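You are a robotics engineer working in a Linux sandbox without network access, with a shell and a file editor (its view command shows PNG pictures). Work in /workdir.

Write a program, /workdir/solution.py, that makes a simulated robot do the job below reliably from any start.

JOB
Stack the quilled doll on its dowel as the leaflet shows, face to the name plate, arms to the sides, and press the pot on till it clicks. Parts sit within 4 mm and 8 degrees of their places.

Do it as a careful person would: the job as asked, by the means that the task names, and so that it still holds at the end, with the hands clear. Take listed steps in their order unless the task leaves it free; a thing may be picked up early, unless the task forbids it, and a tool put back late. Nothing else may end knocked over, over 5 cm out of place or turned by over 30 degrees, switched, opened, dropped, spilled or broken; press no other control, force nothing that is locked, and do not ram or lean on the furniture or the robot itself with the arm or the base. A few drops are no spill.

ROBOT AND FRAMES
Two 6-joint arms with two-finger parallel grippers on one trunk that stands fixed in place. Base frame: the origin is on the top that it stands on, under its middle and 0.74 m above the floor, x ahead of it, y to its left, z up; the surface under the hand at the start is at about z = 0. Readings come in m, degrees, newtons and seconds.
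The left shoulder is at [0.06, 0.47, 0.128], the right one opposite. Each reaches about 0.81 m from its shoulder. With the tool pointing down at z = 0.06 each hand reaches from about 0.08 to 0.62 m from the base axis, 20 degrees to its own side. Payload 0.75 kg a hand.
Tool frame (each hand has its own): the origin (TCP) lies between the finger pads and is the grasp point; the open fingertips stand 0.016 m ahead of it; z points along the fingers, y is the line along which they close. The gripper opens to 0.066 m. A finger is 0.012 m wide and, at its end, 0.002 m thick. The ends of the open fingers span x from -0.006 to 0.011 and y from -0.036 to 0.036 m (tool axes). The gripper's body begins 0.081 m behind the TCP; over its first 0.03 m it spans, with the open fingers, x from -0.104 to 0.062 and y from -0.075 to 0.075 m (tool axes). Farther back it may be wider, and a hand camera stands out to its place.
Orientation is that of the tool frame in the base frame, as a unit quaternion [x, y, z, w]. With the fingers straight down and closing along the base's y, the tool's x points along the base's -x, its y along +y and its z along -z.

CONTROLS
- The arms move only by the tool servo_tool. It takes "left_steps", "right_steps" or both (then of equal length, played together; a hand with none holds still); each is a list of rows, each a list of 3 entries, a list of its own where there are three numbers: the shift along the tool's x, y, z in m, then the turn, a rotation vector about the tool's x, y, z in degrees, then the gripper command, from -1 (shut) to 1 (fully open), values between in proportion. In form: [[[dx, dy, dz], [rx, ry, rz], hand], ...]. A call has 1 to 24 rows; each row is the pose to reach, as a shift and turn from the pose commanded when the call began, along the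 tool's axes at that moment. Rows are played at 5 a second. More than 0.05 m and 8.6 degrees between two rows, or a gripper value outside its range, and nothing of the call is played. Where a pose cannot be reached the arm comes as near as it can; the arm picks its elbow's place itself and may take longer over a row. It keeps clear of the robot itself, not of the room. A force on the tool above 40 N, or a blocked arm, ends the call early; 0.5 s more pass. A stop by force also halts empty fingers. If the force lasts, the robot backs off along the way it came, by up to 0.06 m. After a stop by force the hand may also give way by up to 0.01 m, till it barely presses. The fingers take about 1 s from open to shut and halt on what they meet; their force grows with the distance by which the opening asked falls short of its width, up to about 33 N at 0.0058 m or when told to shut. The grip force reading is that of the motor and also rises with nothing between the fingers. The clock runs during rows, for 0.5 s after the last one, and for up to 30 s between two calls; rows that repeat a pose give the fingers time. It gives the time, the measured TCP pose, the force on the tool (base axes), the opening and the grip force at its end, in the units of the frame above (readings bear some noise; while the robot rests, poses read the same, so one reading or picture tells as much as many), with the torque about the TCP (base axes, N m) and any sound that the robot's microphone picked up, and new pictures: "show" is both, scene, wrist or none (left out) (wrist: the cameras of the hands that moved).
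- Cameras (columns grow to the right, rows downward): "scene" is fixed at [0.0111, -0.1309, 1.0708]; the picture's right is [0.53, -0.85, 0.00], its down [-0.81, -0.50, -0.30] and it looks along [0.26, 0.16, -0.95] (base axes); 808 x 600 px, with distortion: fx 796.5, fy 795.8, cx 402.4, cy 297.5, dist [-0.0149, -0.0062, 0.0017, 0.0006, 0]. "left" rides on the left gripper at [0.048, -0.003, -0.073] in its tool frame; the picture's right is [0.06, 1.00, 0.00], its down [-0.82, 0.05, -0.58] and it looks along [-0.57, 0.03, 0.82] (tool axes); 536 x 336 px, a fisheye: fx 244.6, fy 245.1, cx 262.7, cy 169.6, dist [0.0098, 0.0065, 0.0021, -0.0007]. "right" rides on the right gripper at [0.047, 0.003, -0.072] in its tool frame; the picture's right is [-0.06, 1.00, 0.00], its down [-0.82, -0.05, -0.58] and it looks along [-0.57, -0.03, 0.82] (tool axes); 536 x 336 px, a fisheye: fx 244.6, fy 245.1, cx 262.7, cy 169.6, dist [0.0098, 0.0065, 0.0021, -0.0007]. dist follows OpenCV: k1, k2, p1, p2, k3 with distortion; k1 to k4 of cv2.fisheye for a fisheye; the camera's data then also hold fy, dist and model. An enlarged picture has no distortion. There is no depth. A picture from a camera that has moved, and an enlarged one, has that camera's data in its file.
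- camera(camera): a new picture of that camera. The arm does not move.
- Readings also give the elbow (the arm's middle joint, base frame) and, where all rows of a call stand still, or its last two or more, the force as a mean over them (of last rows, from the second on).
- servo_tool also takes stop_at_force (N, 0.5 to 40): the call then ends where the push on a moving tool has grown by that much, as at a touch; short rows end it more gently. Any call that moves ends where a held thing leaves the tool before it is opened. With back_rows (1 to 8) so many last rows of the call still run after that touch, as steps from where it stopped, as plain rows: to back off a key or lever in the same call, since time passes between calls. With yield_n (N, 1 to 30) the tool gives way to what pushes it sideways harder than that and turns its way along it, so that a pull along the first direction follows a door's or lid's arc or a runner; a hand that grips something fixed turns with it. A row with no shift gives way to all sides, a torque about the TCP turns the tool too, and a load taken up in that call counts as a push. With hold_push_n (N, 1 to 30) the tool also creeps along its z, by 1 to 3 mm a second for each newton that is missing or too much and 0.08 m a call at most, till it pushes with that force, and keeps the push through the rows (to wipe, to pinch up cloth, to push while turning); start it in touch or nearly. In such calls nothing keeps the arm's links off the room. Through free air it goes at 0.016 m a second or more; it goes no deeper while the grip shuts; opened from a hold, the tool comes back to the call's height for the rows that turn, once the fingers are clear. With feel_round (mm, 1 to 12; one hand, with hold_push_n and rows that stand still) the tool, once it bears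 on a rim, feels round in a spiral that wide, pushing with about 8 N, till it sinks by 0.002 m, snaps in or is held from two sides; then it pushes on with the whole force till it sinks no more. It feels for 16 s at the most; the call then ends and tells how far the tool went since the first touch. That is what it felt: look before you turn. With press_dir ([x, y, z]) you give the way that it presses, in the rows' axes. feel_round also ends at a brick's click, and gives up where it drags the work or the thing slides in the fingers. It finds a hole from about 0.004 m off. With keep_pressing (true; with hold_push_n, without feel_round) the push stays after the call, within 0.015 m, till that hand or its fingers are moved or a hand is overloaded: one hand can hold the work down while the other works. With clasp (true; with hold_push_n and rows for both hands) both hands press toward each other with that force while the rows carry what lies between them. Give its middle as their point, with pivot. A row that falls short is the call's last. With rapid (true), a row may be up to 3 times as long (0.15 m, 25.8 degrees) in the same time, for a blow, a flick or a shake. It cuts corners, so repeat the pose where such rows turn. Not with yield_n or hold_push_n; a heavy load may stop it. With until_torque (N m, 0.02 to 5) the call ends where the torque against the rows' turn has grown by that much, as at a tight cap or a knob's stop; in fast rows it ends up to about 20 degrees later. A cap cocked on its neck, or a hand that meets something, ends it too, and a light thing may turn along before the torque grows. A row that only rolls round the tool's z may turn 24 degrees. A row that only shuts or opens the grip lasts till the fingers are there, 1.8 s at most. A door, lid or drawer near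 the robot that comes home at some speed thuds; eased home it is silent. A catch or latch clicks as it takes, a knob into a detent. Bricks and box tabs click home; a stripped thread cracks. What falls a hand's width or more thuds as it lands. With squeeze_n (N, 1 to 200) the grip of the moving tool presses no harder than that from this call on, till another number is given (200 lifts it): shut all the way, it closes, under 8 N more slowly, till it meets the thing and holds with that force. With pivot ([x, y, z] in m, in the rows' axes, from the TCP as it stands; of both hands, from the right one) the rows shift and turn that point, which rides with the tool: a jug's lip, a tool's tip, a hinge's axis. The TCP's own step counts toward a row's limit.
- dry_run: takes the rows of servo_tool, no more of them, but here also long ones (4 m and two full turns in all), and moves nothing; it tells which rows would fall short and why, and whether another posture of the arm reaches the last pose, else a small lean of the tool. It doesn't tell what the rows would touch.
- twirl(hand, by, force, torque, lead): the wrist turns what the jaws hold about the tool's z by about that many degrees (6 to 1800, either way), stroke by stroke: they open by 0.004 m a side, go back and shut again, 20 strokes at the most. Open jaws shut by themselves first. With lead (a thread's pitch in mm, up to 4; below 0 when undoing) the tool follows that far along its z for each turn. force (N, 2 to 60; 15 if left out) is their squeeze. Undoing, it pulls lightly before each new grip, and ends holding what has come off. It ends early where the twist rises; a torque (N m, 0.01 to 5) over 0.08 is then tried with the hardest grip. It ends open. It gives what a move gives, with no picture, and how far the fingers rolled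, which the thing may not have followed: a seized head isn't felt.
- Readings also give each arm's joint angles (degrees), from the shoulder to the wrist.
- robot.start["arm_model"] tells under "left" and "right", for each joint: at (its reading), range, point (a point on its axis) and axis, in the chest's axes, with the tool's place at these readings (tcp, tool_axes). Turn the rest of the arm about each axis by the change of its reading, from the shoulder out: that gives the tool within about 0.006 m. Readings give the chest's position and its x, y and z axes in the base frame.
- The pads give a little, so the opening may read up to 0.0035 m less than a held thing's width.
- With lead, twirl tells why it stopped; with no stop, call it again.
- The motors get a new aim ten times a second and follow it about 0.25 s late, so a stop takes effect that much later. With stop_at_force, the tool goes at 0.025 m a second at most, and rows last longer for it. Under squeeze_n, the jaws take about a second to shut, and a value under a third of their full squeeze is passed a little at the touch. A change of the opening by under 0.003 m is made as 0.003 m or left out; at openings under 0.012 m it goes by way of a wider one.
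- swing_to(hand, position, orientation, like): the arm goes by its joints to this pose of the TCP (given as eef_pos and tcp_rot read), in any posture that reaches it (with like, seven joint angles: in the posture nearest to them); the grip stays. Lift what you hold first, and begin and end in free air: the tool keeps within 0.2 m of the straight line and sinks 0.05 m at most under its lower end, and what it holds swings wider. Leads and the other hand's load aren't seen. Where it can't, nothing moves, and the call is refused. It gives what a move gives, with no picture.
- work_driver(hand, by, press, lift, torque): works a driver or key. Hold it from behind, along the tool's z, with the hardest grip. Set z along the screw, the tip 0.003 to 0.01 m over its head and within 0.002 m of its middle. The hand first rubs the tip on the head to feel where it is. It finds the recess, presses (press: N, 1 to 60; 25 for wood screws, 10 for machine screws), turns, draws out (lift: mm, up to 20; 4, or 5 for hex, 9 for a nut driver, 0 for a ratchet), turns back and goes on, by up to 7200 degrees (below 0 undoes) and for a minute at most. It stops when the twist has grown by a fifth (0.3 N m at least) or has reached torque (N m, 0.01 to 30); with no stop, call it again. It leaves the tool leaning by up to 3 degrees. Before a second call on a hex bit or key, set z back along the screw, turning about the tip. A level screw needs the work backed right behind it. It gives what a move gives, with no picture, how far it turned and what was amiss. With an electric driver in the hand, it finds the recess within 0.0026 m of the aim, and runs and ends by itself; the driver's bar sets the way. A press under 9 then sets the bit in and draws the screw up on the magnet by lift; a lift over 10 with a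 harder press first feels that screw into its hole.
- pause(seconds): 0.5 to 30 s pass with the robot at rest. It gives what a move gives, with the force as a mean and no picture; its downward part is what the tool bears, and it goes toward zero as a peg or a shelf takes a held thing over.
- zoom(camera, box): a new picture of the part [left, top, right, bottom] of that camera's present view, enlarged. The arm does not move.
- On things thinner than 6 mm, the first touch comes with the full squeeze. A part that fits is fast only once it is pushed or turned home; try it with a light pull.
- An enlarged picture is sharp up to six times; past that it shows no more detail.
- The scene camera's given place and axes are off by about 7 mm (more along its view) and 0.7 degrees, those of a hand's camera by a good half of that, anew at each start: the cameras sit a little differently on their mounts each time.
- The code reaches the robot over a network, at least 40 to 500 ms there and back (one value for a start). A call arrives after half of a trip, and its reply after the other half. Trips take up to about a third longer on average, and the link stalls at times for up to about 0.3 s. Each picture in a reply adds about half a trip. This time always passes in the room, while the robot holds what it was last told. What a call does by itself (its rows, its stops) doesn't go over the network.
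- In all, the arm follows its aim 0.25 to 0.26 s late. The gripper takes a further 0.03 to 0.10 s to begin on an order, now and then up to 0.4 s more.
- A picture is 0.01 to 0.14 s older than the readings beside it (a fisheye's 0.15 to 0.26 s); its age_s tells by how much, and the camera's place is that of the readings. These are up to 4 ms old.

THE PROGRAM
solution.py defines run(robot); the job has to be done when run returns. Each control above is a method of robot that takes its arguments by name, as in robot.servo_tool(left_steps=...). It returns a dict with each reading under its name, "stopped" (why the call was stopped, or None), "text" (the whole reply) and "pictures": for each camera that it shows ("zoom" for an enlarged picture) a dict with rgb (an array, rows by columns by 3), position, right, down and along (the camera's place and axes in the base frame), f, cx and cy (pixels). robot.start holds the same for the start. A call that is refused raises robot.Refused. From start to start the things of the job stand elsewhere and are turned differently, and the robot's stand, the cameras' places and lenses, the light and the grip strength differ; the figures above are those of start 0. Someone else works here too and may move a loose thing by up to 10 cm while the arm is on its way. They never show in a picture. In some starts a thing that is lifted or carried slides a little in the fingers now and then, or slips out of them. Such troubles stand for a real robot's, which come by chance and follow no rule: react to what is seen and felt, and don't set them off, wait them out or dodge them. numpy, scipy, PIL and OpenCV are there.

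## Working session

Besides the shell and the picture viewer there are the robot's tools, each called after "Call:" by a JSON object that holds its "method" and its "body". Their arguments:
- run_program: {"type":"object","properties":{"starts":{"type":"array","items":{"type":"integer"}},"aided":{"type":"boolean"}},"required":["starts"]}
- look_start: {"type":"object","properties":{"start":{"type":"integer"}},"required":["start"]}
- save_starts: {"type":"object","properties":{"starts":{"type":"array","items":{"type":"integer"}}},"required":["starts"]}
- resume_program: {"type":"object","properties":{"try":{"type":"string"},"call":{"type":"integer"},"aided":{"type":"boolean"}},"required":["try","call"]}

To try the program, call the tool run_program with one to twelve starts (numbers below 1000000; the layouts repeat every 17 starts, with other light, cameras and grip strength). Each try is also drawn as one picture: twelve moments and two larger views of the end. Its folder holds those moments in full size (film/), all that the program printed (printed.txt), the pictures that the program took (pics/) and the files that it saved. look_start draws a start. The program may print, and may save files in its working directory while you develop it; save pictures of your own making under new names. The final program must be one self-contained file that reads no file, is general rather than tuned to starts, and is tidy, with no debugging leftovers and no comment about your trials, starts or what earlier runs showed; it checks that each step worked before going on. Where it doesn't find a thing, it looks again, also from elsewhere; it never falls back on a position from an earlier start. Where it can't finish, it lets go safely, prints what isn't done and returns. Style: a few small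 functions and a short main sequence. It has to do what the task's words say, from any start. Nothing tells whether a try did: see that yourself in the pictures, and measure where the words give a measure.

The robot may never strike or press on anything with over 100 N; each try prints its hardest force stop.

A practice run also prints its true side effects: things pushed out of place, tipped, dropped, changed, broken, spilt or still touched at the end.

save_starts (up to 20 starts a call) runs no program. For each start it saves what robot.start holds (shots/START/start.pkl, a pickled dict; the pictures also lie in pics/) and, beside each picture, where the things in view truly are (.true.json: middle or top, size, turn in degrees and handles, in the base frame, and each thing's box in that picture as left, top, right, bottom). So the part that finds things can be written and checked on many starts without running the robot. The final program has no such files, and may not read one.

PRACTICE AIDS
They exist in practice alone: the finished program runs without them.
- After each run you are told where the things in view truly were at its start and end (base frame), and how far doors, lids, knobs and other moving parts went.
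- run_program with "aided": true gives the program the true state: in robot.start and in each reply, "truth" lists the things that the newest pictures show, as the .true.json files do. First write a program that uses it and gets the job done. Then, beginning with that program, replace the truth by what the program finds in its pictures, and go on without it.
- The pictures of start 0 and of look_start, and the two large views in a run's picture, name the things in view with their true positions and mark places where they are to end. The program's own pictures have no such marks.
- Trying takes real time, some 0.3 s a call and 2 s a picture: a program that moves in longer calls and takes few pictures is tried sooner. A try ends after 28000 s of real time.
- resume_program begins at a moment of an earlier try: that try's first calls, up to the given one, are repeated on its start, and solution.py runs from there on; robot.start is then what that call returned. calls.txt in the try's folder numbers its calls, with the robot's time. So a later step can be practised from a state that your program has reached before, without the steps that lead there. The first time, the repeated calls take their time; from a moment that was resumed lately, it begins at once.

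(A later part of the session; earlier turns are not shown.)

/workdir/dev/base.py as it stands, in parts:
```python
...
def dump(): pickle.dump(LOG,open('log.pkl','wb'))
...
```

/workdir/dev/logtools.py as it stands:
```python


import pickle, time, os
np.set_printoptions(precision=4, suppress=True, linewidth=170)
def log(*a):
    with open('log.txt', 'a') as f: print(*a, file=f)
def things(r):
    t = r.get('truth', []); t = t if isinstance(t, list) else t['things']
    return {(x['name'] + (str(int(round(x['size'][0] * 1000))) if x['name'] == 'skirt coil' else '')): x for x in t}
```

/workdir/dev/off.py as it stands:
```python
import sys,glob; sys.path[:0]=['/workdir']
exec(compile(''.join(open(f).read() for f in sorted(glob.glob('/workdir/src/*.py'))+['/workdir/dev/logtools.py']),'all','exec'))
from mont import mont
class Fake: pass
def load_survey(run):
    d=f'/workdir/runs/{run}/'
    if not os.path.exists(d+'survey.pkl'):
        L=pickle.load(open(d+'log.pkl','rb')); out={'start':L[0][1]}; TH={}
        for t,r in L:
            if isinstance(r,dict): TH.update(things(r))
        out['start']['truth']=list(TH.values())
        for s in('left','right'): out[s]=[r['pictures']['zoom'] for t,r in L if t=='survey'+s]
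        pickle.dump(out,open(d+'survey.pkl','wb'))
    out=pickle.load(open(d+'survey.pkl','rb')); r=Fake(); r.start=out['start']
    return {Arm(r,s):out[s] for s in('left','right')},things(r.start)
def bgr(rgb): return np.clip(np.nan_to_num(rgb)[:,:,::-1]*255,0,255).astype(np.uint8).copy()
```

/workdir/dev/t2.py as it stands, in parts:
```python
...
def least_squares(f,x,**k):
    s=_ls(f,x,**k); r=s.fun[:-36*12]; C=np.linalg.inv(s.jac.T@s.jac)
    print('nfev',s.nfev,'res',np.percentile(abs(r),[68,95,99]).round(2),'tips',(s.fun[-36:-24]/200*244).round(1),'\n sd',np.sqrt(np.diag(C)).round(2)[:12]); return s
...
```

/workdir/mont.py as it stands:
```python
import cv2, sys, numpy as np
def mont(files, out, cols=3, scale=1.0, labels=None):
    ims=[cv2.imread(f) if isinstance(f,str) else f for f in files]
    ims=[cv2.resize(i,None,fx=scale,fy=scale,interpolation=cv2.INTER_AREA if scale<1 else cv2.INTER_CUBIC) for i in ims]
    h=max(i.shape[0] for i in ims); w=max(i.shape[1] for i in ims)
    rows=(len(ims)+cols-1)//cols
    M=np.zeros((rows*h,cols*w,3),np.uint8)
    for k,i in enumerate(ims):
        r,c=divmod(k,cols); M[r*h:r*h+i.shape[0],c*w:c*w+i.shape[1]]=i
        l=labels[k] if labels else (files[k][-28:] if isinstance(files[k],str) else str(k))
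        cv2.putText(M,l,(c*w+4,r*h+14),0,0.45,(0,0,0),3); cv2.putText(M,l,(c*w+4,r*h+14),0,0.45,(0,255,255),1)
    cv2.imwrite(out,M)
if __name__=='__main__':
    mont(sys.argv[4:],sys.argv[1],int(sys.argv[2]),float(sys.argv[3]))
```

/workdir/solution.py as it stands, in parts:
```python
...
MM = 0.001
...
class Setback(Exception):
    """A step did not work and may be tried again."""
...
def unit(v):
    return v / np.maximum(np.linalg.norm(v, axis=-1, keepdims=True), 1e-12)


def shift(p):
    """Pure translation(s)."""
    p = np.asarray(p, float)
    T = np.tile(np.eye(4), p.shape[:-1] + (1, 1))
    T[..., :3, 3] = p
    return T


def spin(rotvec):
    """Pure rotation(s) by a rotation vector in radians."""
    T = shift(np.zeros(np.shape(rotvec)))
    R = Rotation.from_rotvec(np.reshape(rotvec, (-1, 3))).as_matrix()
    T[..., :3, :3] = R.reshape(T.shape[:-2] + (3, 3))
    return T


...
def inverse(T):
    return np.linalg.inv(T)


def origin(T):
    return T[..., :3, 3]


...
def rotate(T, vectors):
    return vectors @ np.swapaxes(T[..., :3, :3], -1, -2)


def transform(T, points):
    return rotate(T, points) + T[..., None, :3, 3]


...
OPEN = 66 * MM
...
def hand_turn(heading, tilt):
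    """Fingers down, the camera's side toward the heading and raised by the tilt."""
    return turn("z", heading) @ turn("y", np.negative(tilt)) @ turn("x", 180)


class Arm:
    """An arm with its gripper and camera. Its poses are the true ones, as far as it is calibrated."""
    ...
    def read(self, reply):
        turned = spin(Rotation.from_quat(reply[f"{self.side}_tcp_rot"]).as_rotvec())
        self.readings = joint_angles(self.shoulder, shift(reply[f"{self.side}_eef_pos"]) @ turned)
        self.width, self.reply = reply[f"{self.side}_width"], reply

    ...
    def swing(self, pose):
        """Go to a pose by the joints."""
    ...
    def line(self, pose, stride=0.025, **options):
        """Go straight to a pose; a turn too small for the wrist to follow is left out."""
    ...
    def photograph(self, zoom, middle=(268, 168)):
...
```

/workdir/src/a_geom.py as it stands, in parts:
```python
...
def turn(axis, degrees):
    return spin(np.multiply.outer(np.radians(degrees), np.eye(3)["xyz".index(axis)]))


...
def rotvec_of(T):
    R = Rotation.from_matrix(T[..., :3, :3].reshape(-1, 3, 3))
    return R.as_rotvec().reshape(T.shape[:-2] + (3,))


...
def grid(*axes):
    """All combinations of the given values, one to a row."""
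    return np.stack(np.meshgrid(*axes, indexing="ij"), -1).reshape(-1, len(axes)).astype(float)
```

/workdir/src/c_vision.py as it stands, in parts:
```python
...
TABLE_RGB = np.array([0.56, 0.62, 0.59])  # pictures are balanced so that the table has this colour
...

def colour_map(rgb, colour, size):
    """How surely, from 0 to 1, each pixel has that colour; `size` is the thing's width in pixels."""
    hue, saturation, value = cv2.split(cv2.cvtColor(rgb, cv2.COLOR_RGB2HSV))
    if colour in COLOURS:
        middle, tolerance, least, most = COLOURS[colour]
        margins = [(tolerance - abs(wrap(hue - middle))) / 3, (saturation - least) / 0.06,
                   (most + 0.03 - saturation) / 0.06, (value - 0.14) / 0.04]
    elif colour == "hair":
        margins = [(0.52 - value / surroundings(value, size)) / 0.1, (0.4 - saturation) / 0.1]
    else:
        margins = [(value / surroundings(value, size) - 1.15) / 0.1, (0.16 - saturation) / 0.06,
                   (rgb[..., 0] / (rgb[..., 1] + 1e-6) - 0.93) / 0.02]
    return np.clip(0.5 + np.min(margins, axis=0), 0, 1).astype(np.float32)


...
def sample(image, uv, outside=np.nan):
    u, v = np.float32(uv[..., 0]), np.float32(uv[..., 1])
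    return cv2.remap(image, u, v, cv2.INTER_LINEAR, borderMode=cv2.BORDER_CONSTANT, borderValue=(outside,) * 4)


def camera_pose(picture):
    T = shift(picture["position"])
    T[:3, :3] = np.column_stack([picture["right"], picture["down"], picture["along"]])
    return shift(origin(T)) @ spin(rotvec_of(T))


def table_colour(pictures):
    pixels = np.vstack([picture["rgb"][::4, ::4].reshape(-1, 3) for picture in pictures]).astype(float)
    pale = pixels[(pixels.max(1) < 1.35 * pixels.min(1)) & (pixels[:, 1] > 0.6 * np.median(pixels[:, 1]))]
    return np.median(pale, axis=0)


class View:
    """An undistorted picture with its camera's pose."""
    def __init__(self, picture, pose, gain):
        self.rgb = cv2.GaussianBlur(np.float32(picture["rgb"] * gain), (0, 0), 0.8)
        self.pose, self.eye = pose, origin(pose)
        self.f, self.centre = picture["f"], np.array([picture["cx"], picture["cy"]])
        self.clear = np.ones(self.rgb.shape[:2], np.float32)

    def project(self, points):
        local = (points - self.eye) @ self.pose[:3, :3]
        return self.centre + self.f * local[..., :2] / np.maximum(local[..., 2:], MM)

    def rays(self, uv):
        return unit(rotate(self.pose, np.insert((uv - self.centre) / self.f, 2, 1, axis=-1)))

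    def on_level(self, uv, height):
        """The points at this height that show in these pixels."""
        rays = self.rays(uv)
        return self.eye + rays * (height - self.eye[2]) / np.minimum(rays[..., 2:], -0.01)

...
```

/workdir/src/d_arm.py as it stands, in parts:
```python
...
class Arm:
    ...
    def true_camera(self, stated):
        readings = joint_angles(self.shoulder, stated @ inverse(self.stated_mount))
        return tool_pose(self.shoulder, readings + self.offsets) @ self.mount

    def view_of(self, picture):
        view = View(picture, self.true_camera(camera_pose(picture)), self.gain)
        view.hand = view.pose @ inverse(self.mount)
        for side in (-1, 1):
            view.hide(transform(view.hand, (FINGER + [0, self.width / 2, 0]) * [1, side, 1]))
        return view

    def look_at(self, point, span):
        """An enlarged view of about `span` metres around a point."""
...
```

View /workdir/v/a.png

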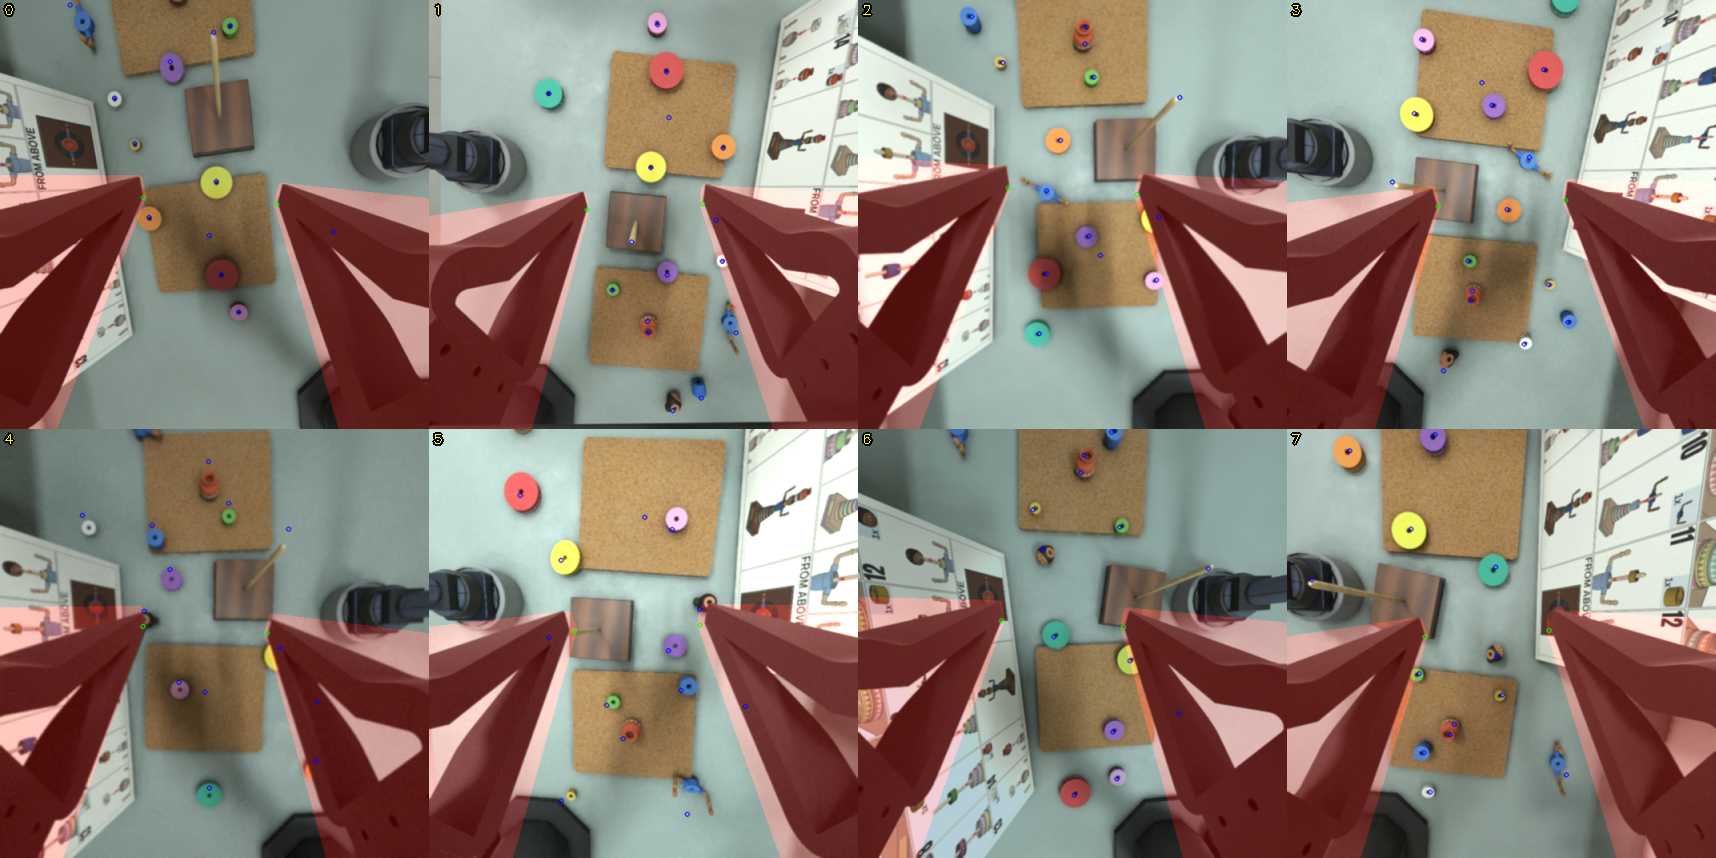

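```bash
cd /workdir && cat > src/e_calib.py <<'EOF'
# ---------------------------------------------------------------- calibration

BOARD_TOP = 8 * MM
TIP_CORNERS = np.array([(6.2 * MM, -OPEN / 2, 16 * MM), (6.2 * MM, OPEN / 2, 16 * MM)])


def fingertip_rays(arm, views):
    """Lines of sight to the corners of the open fingertips, which stay dark in every view."""
    light = np.percentile([view.picture["rgb"][..., 1] for view in views], 80, axis=0)
    dark = cv2.resize(light, None, fx=4, fy=4) < 0.62 * np.percentile(light, 65)
    dark = cv2.morphologyEx(np.uint8(dark), cv2.MORPH_OPEN, np.ones((3, 3)))
    borders = cv2.findContours(dark, cv2.RETR_EXTERNAL, cv2.CHAIN_APPROX_NONE)[0]
    rays = views[0].own_rays((np.vstack([b for b in borders if cv2.contourArea(b) > dark.size / 80])[:, 0] - 1.5) / 4)
    x, y, z = rotate(arm.stated_mount, rays).T
    return rays[[np.argmax((x - 0.5 * abs(y)) / z - 9 * (y * side < 0)) for side in (-1, 1)]]


def cork_mask(view):
    cork = np.uint8(colour_map(cv2.blur(view.rgb, (5, 5)), "cork") > 0.3)
    return cv2.erode(cv2.morphologyEx(cork, cv2.MORPH_OPEN, np.ones((21, 21))), np.ones((7, 7)))


def cork_specks(view):
    """Pixels and descriptions of the specks in the cork."""
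    finder = cv2.SIFT_create(1200, contrastThreshold=0.004)
    specks, looks = finder.detectAndCompute(view.picture["rgb"][..., 0].copy(), cork_mask(view))
    return np.reshape([speck.pt for speck in specks], (-1, 2)) - 0.25, looks


def cork_matches(views):
    """Specks that show in two views: the numbers of the views, and the rays in their cameras."""
    uv, looks = zip(*map(cork_specks, views))
    numbers, rays = [], []
    for a, b in combinations([i for i in range(len(views)) if len(uv[i]) > 20], 2):
        near = cdist(views[a].on_level(uv[a], BOARD_TOP), views[b].on_level(uv[b], BOARD_TOP)) < 0.08
        rivals = cv2.BFMatcher().knnMatch(looks[a], looks[b], 2, mask=np.uint8(near))
        pairs = np.array([(uv[a][m[0].queryIdx], uv[b][m[0].trainIdx])
                          for m in rivals if len(m) == 2 and m[0].distance < 0.8 * m[1].distance])
        if len(pairs) >= 12:
            pairs = pairs[cv2.findHomography(pairs[:, 0], pairs[:, 1], cv2.RANSAC, 1.2)[1].ravel() > 0]
        if len(pairs) >= 12:
            pairs = pairs[::len(pairs) // 30 + 1]
            numbers += [(a, b)] * len(pairs)
            rays.append(np.stack([views[a].own_rays(pairs[:, 0]), views[b].own_rays(pairs[:, 1])], 1))
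    if len(rays) < len(views) / 2:
        raise Setback("too little of the cork boards is in view to calibrate the arms")
    return np.array(numbers), np.vstack(rays)


def calibrate(table_views, finger_views):
    """Set the joint offsets and camera mounts for which all views agree; both are given by arm."""
    arms = list(table_views)
    numbers, rays = cork_matches([view for arm in arms for view in table_views[arm]])
    tips = {arm: fingertip_rays(arm, finger_views[arm]) for arm in arms}
    stated = {arm: np.array([camera_pose(view.picture) for view in table_views[arm]]) for arm in arms}

    def misfit(errors):
        for arm, error in zip(arms, errors.reshape(2, -1)):
            arm.offsets = error[:6] * [1.5, 1.5, 1.5, 3, 3, 3]
            arm.mount = arm.stated_mount @ shift(3 * MM * error[6:9]) @ spin(0.005 * error[9:])
        cameras = np.vstack([arm.true_camera(stated[arm]) for arm in arms])[numbers]
        eye, ray = origin(cameras), rotate(cameras, rays[..., None, :])[..., 0, :]
        specks = eye + ray * (BOARD_TOP - eye[..., 2:]) / ray[..., 2:]
        corners = np.ravel([unit(transform(inverse(arm.mount), TIP_CORNERS)) - tips[arm] for arm in arms])
        return np.r_[np.diff(specks[..., :2], axis=1).ravel() / MM, np.tile(np.r_[corners * 200, errors / 2], 20)]

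    rough = least_squares(misfit, np.zeros(24), loss="soft_l1", max_nfev=30).x
    if np.median(abs(misfit(least_squares(misfit, rough, loss="cauchy", max_nfev=15).x))) > 1:
        raise Setback("the pictures of the cork boards do not agree")


EOF
python - <<'EOF'
s=open('/workdir/src/c_vision.py').read()
s=s.replace('''    def rays(self, uv):
        return unit(rotate(self.pose, np.insert((uv - self.centre) / self.f, 2, 1, axis=-1)))
''','''    def own_rays(self, uv):
        return unit(np.insert((uv - self.centre) / self.f, 2, 1, axis=-1))

    def rays(self, uv):
        return rotate(self.pose, self.own_rays(uv))
''').replace("def colour_map(rgb, colour, size):","def colour_map(rgb, colour, size=None):").replace("self.pose, self.eye = pose, origin(pose)","self.picture, self.pose, self.eye = picture, pose, origin(pose)")
open('/workdir/src/c_vision.py','w').write(s)
EOF
cat > dev/e5.py <<'EOF'
SURVEY=[(0.30,0.30,0.24,30,15),(0.20,0.30,0.26,110,30),(0.36,0.32,0.26,150,35),(0.36,0.18,0.26,110,25),(0.26,0.04,0.25,150,30),(0.18,0.14,0.23,100,40),(0.2,0.2,0.24,-40,15),(0.24,0.24,0.24,-110,30)]
def run(robot):
    arms=[Arm(robot,s) for s in('left','right')]; out={'start':robot.start}; TH=things(robot.start); z0=robot.zoom
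    def zoom(**k):
        r=z0(**k); TH.update(things(r)); return r
    robot.zoom=zoom
    for a in arms:
        a.line(shift([0.27,0.42*a.sign,0.25])@hand_turn(180,0))
    for a in arms:
        out[a.side]=[]; out[a.side+'cork']=[]; out[a.side+'tips']=[]
        for x,y,z,phi,t in SURVEY:
            g=np.array([x,a.sign*y,z]); d=g-a.shoulder; T=shift(g)@hand_turn(180+np.degrees(np.arctan2(d[1],d[0]))+a.sign*phi,t)
            a.swing(T); a.read(robot.pause(seconds=0.5))
            v=a.view_of(a.photograph(1.4)); out[a.side].append(v.picture)
            out[a.side+'tips'].append(a.photograph(2.3,(263,135)))
            d=cv2.distanceTransform(np.pad(cork_mask(v),1),cv2.DIST_L2,3)
            if d.max()>10: out[a.side+'cork'].append(a.look_at(v.on_level(np.array(cv2.minMaxLoc(d)[3]),BOARD_TOP),0.26).picture)
        a.swing(shift([0.27,0.42*a.sign,0.25])@hand_turn(180,0))
    out['start']['truth']=list(TH.values())
    pickle.dump(out,open('survey.pkl','wb'))
EOF
cat src/*.py dev/logtools.py dev/e5.py > solution.py
```

```text
(no output)
```

Call:
{"method": "run_program", "body": {"starts": [12,16,2], "aided": true}}

```text
start 12: the program ran to its end; ended at 79 s after 84 calls; force stops 0; side effects: none; picture: runs/013_start12/film.png
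truly, at the start (base frame, m): doll stand middle [0.187, -0.045, 0.09], turned -93.0 degrees; skirt coil middle [0.06, 0.168, 0.005], turned -118.0 degrees; skirt coil middle [0.131, 0.067, 0.01], turned 40.0 degrees; skirt coil middle [0.258, 0.318, 0.005], turned -13.0 degrees; skirt coil middle [0.062, 0.278, 0.005], turned 123.0 degrees; skirt coil middle [0.308, -0.069, 0.005], turned -57.0 degrees; skirt coil middle [0.302, 0.119, 0.013], turned 22.0 degrees; belt coil middle [0.209, -0.165, 0.013], turned 109.0 degrees; bodice coil middle [0.329, -0.13, 0.018], turned -83.0 degrees; pair of arms middle [0.345, -0.318, 0.022], turned 144.0 degrees; necklace coil middle [0.129, -0.353, 0.005], turned -57.0 degrees; doll head middle [0.35, -0.001, 0.013], turned 84.0 degrees; head pad coil middle [0.443, -0.158, 0.005], turned -84.0 degrees; water pot middle [0.24, -0.21, 0.024], turned -90.0 degrees; doll leaflet middle [0.493, 0.114, 0.133], turned -90.0 degrees; board of skirt coils middle [0.259, 0.141, 0.004], turned -94.0 degrees
truly, at the end (base frame, m): doll stand middle [0.187, -0.045, 0.09], turned -93.0 degrees; skirt coil middle [0.06, 0.168, 0.005], turned -118.0 degrees; skirt coil middle [0.131, 0.067, 0.01], turned 40.0 degrees; skirt coil middle [0.258, 0.318, 0.005], turned -13.0 degrees; skirt coil middle [0.062, 0.278, 0.005], turned 123.0 degrees; skirt coil middle [0.308, -0.069, 0.005], turned -57.0 degrees; skirt coil middle [0.302, 0.119, 0.013], turned 22.0 degrees; belt coil middle [0.209, -0.165, 0.013], turned 109.0 degrees; bodice coil middle [0.329, -0.13, 0.018], turned -83.0 degrees; pair of arms middle [0.345, -0.318, 0.022], turned 144.0 degrees; necklace coil middle [0.129, -0.353, 0.005], turned -57.0 degrees; doll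 head middle [0.35, -0.001, 0.013], turned 84.0 degrees; head pad coil middle [0.443, -0.158, 0.005], turned -84.0 degrees; water pot middle [0.24, -0.21, 0.024], turned -90.0 degrees; board of doll parts middle [0.24, -0.21, 0.004], turned -90.0 degrees; board of skirt coils middle [0.259, 0.141, 0.004], turned -94.0 degrees

start 16: the program ran to its end; ended at 84 s after 84 calls; force stops 0; side effects: none; picture: runs/013_start16/film.png
truly, at the start (base frame, m): doll stand middle [0.291, -0.072, 0.09], turned -90.0 degrees; skirt coil middle [0.358, 0.074, 0.013], turned -73.0 degrees; skirt coil middle [0.263, 0.041, 0.013], turned 49.0 degrees; skirt coil middle [0.448, 0.015, 0.011], turned -125.0 degrees; skirt coil middle [0.429, -0.114, 0.005], turned 174.0 degrees; skirt coil middle [0.36, 0.232, 0.005], turned -64.0 degrees; skirt coil middle [0.208, 0.16, 0.005], turned 62.0 degrees; belt coil middle [0.286, -0.226, 0.013], turned -88.0 degrees; bodice coil middle [0.321, -0.334, 0.018], turned 35.0 degrees; pair of arms middle [0.474, -0.277, 0.022], turned -103.0 degrees; necklace coil middle [0.421, -0.277, 0.013], turned -178.0 degrees; doll head middle [0.414, -0.369, 0.021], turned 80.0 degrees; head pad coil middle [0.238, -0.439, 0.005], turned 104.0 degrees; water pot middle [0.358, -0.284, 0.024], turned -88.0 degrees; board of skirt coils middle [0.349, 0.111, 0.004], turned -86.0 degrees; board of doll parts middle [0.358, -0.284, 0.004], turned -88.0 degrees
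truly, at the end (base frame, m): doll stand middle [0.291, -0.072, 0.09], turned -90.0 degrees; skirt coil middle [0.358, 0.074, 0.013], turned -73.0 degrees; skirt coil middle [0.263, 0.041, 0.013], turned 49.0 degrees; skirt coil middle [0.448, 0.015, 0.011], turned -125.0 degrees; skirt coil middle [0.429, -0.114, 0.005], turned 174.0 degrees; skirt coil middle [0.36, 0.232, 0.005], turned -64.0 degrees; skirt coil middle [0.208, 0.16, 0.005], turned 62.0 degrees; belt coil middle [0.286, -0.226, 0.013], turned -88.0 degrees; bodice coil middle [0.321, -0.334, 0.018], turned 35.0 degrees; pair of arms middle [0.474, -0.277, 0.022], turned -103.0 degrees; necklace coil middle [0.421, -0.277, 0.013], turned -178.0 degrees; doll head middle [0.414, -0.369, 0.021], turned 80.0 degrees; head pad coil middle [0.238, -0.439, 0.005], turned 104.0 degrees; water pot middle [0.358, -0.284, 0.024], turned -88.0 degrees; board of doll parts middle [0.358, -0.284, 0.004], turned -88.0 degrees; board of skirt coils middle [0.349, 0.111, 0.004], turned -86.0 degrees

start 2: the program ran to its end; ended at 80 s after 84 calls; force stops 0; side effects: none; picture: runs/013_start2/film.png
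truly, at the start (base frame, m): doll stand middle [0.285, -0.045, 0.09], turned -86.0 degrees; skirt coil middle [0.407, 0.273, 0.013], turned 88.0 degrees; skirt coil middle [0.323, 0.086, 0.013], turned 154.0 degrees; skirt coil middle [0.408, 0.153, 0.013], turned -18.0 degrees; skirt coil middle [0.43, 0.039, 0.005], turned 129.0 degrees; skirt coil middle [0.243, 0.245, 0.013], turned -3.0 degrees; skirt coil middle [0.446, -0.073, 0.005], turned 140.0 degrees; belt coil middle [0.133, 0.074, 0.005], turned 156.0 degrees; bodice coil middle [0.371, -0.103, 0.014], turned -104.0 degrees; pair of arms middle [0.434, -0.177, 0.026], turned 94.0 degrees; necklace coil middle [0.543, -0.232, 0.005], turned -173.0 degrees; doll head middle [0.547, -0.172, 0.013], turned 99.0 degrees; head pad coil middle [0.293, -0.228, 0.013], turned 149.0 degrees; water pot middle [0.34, -0.21, 0.024], turned -90.0 degrees; board of skirt coils middle [0.344, 0.173, 0.004], turned -83.0 degrees; doll leaflet middle [0.587, 0.106, 0.133], turned -91.0 degrees
truly, at the end (base frame, m): doll stand middle [0.285, -0.045, 0.09], turned -86.0 degrees; skirt coil middle [0.407, 0.273, 0.013], turned 88.0 degrees; skirt coil middle [0.323, 0.086, 0.013], turned 154.0 degrees; skirt coil middle [0.408, 0.153, 0.013], turned -18.0 degrees; skirt coil middle [0.43, 0.039, 0.005], turned 129.0 degrees; skirt coil middle [0.243, 0.245, 0.013], turned -3.0 degrees; skirt coil middle [0.446, -0.073, 0.005], turned 140.0 degrees; belt coil middle [0.133, 0.074, 0.005], turned 156.0 degrees; bodice coil middle [0.371, -0.103, 0.014], turned -104.0 degrees; pair of arms middle [0.434, -0.177, 0.026], turned 94.0 degrees; necklace coil middle [0.543, -0.232, 0.005], turned -173.0 degrees; doll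 head middle [0.547, -0.172, 0.013], turned 99.0 degrees; head pad coil middle [0.293, -0.228, 0.013], turned 149.0 degrees; water pot middle [0.34, -0.21, 0.024], turned -90.0 degrees; board of doll parts middle [0.34, -0.21, 0.004], turned -90.0 degrees; board of skirt coils middle [0.344, 0.173, 0.004], turned -83.0 degrees
```

```bash
cd /workdir && cat >> dev/off.py <<'EOF'
def calibrated(run,verbose=False):
    shots,TH=load_survey(run); out=pickle.load(open(f'/workdir/runs/{run}/survey.pkl','rb')); f=f'/workdir/runs/{run}/cal.pkl'
    for a in shots: a.gain=TABLE_RGB/table_colour(shots[a])
    if verbose or not os.path.exists(f):
        calibrate({a:[a.view_of(p) for p in shots[a]+out.get(a.side+'cork',[])] for a in shots},{a:[a.view_of(p) for p in out.get(a.side+'tips',shots[a])] for a in shots})
        pickle.dump([(a.offsets,a.mount) for a in shots],open(f,'wb'))
    for a,c in zip(shots,pickle.load(open(f,'rb'))): a.offsets,a.mount=c
    return list(shots),[a.view_of(p) for a in shots for p in shots[a]],TH
EOF
cat > dev/t2.py <<'EOF'
exec(open('/workdir/dev/off.py').read())
_cm=cork_matches; _ls=least_squares
def cork_matches(v):
    n,r=_cm(v); print('matches',np.bincount(n.ravel()),len(set(map(tuple,n)))); return n,r
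def least_squares(f,x,**k):
    s=_ls(f,x,**k); r=s.fun[:-36*20]
    if k['loss']=='cauchy': print('nfev',s.nfev,'res',np.percentile(abs(r),[68,95,99]).round(2),'tips mm',(s.fun[-36:-24]/2).round(1))
    return s
ims=[]
for run in sys.argv[1:]:
    t=time.time(); arms,views,TH=calibrated(run,True); print(run,time.time()-t)
    for a in arms:
        D=inverse(a.stated_mount)@a.mount; print('  ',a.offsets.round(2),(origin(D)*1000).round(1),np.degrees(rotvec_of(D)).round(2))
    xs,ys=np.arange(-0.12,0.72,0.0015),np.arange(-0.6,0.56,0.0015); P=grid(xs,ys,[0.012]).reshape(len(xs),len(ys),3); t=time.time()
    S=np.sort([sample(np.where(v.clear[...,None]>0,v.rgb,np.float32(np.nan)),v.project(P)) for v in views],axis=0); n=np.isfinite(S).sum(0)
    plan=np.take_along_axis(S,(n//2)[None],0)[0]; print(time.time()-t); im=bgr(plan)
    im[cv2.Canny(np.uint8(n[...,0]>=3)*255,1,1)>0]=(0,0,255)
    ims.append(im[::-1,::-1].copy())
mont(ims,'/workdir/v/a.png',3,0.75)
EOF
python dev/t2.py 013_start12 013_start16 013_start2 007_start0 007_start14 012_start6
```

```text
matches [ 43   0   0   0   0   0   0   0 324 336 344 330 274 321 302 335 173 115  84 219 290 237 113 155 146 139 309 129 273 310 135 118] 120
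nfev 7 res [ 0.35  5.38 60.  ] tips mm [ 0.6  1.4  0.4 -0.5  1.4  0.4  0.6  1.2  0.4  0.1  1.4  0.3]
013_start12 5.135037183761597
   [-0.45  0.2  -0.29 -0.67 -1.66  0.66] [-0.2 -2.2 -4.7] [ 0.1  -0.27 -0.12]
   [-0.88 -0.    0.1   0.42  1.42  2.05] [ 0.2 -0.9  6.3] [-0.08 -0.3  -0.18]
0.5233147144317627
matches [114 184 175 170 120 177 155 135 310 220 251 245 252 215 264 232  49  24  82 137 226  55 157 119 201 201 203 205 199 202 214 201] 124
nfev 8 res [ 0.33 24.42 66.43] tips mm [-0.1  0.9  0.2 -0.7  0.6  0.3  0.   2.4  0.5 -0.4  2.7  0.8]
013_start16 5.820702791213989
   [ 0.   -0.03  0.12 -0.03 -0.71  1.37] [-4.5  0.3 -3.4] [0.14 0.28 0.29]
   [ 0.29  0.31 -0.59 -0.86 -0.08 -6.85] [ 2.  -1.3 15.1] [-0.29 -0.19 -0.24]
0.5207521915435791
matches [ 40  34  12  73  94  96  51  71 287 253 256 234 239 286 217 245  43  92 131  41 140  88 342 117 171 171 175 172 230 173 218 176] 108
nfev 15 res [ 0.43 40.69 78.71] tips mm [ 0.3  2.5  0.6 -0.1  2.1  0.4  0.1  0.6  0.1  0.   0.7  0.1]
013_start2 5.3566060066223145
   [-0.8   0.12 -0.52  1.33 -0.63 -5.05] [ 2.1 -0.7  4.5] [ 0.04 -0.07 -0.07]
   [-0.84 -0.23 -0.19  1.21  1.26 -5.13] [-2.3 -1.9 -9.7] [-0.52  0.12  0.06]
0.4846768379211426
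matches [114 188 167 224  83 126  64  73  95 164 103  83 280 202  96 166] 61
nfev 8 res [0.46 1.05 1.49] tips mm [ 0.2  0.2  0.1 -0.3  0.4  0.2 -0.   1.5  0.2 -0.4  1.6  0.4]
007_start0 2.229520082473755
   [-0.71  0.25  0.09  2.79  0.06  3.53] [ 1.7 -0.2  6.7] [0.51 0.   0.13]
   [ 0.5  -0.22 -0.04 -0.83 -0.62 -2.56] [ 0.3 -1.8 -9.8] [ 0.68 -0.07 -0.1 ]
0.5558347702026367
matches [209 261 179 222 283 279 102 175  93 119 108  87 137 145  28 251] 68
nfev 11 res [ 0.65 35.94 63.82] tips mm [-0.4  0.7  0.1 -0.3  0.9  0.3 -0.1  0.3  0.  -0.3  0.2  0.1]
007_start14 2.5139172077178955
   [-0.4  -0.12 -0.18  1.18 -1.16 -0.84] [-1.   5.1  3.3] [ 0.32 -0.11 -0.09]
   [ 0.67  0.04 -0.58 -2.5  -0.16 -2.88] [ 1.4 -0.5  2.5] [ 0.62 -0.02 -0.1 ]
0.4830641746520996
matches [216 194  31 157 283 287 174 153 190 176 109 192 255 309 167 195] 75
nfev 7 res [ 0.42  1.04 45.13] tips mm [-0.2  1.   0.2 -0.4  0.1  0.2  0.4  1.4  0.4 -0.7  2.2  0.6]
012_start6 2.075054883956909
   [ 0.68  0.04 -0.29 -2.78  1.04  1.02] [ 0.2  2.  -2.5] [-0.09 -0.06 -0.16]
   [ 0.65  0.46 -0.04 -2.25  1.1  -0.5 ] [ 3.9 -2.3 -0.1] [-0.17 -0.09 -0.17]
0.5315046310424805
```

View /workdir/v/a.png

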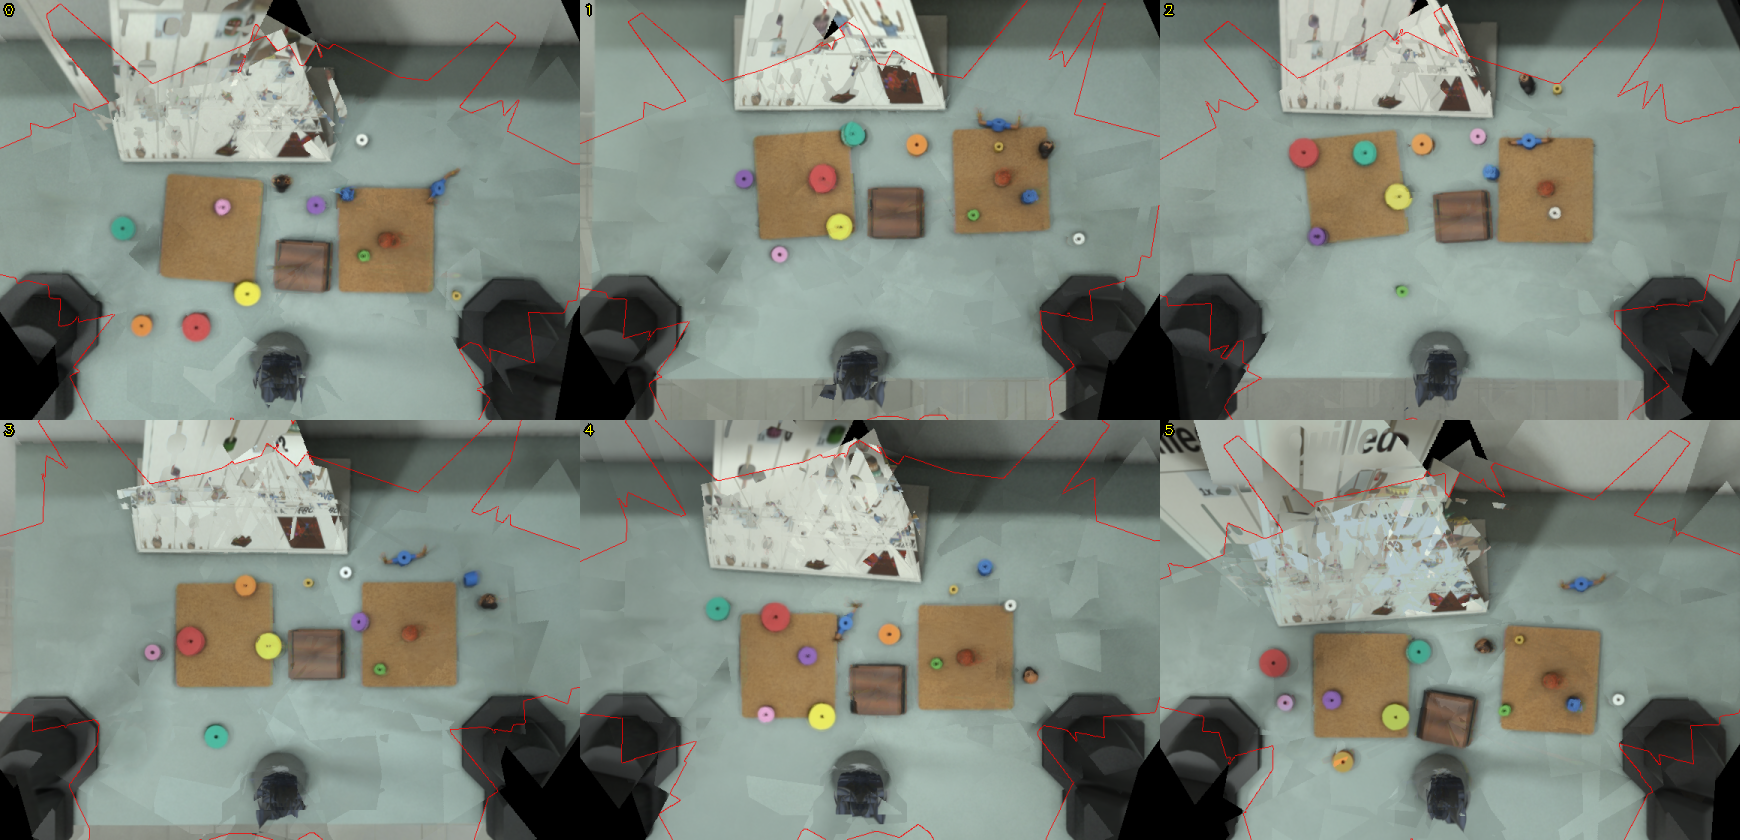

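```bash
cd /workdir
cat > dev/t4.py <<'EOF'
exec(open('/workdir/dev/off.py').read())
ims=[];lab=[]
for run in '013_start12 013_start16 013_start2 007_start0 007_start14 012_start6'.split():
    arms,views,TH=calibrated(run); t=TH['doll stand']; S=shift(t['centre'][:2]+[0])@turn('z',t['yaw']-90); print(TH['doll leaflet'])
    c=transform(S,np.array([0.048,0,0.015]))[0]
    vs=sorted([v for v in views if sample(v.clear,v.project(c)[None,None],0)>0.9],key=lambda v:-unit(v.eye-c)@S[:3,0])[:2]
    for v in vs:
        u=v.project(c); M=np.array([[3,0,3*(45-u[0])],[0,3,3*(45-u[1])]]); ims.append(cv2.warpAffine(bgr(v.rgb),M,(270,270),flags=cv2.INTER_CUBIC)); lab.append('%.2f'%(unit(v.eye-c)@S[:3,0]))
L=pickle.load(open('runs/006_start13/log.pkl','rb')); t=things(L[0][1])['doll stand']; c=np.array(t['centre'][:2]+[0.015])-[0.048,0,0]
vs=[View(r['pictures']['zoom'],camera_pose(r['pictures']['zoom']),1/230) for t,r in L[1:]]
for v in sorted([v for v in vs if sample(v.clear,v.project(c)[None,None],0)>0.9],key=lambda v:unit(v.eye-c)[0])[:6]:
    u=v.project(c); M=np.array([[1.5,0,1.5*(90-u[0])],[0,1.5,1.5*(90-u[1])]]); ims.append(cv2.warpAffine(bgr(v.rgb),M,(270,270),flags=cv2.INTER_CUBIC)); lab.append('%.2f'%(unit(v.eye-c)[0]))
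mont(ims,'/workdir/v/a.png',6,1,lab)
EOF
python dev/t4.py
```

```text
{'name': 'doll leaflet', 'centre': [0.493, 0.114, 0.133], 'size': [0.42, 0.193, 0.265], 'yaw': -90.0, 'tilt': 0, 'foot_top_z': [0.0, 0.265]}
{'name': 'doll leaflet', 'centre': [0.598, 0.04, 0.133], 'size': [0.42, 0.193, 0.265], 'yaw': -90.0, 'tilt': 0, 'foot_top_z': [0.0, 0.265]}
{'name': 'doll leaflet', 'centre': [0.587, 0.106, 0.133], 'size': [0.42, 0.193, 0.265], 'yaw': -91.0, 'tilt': 0, 'foot_top_z': [0.0, 0.265]}
{'name': 'doll leaflet', 'centre': [0.554, 0.072, 0.133], 'size': [0.42, 0.193, 0.265], 'yaw': -91.0, 'tilt': 0, 'foot_top_z': [0.0, 0.265]}
{'name': 'doll leaflet', 'centre': [0.503, 0.083, 0.133], 'size': [0.42, 0.193, 0.265], 'yaw': -94.0, 'tilt': 0, 'foot_top_z': [0.0, 0.265]}
{'name': 'doll leaflet', 'centre': [0.421, 0.125, 0.133], 'size': [0.42, 0.193, 0.265], 'yaw': -86.0, 'tilt': 0, 'foot_top_z': [0.0, 0.265]}
```

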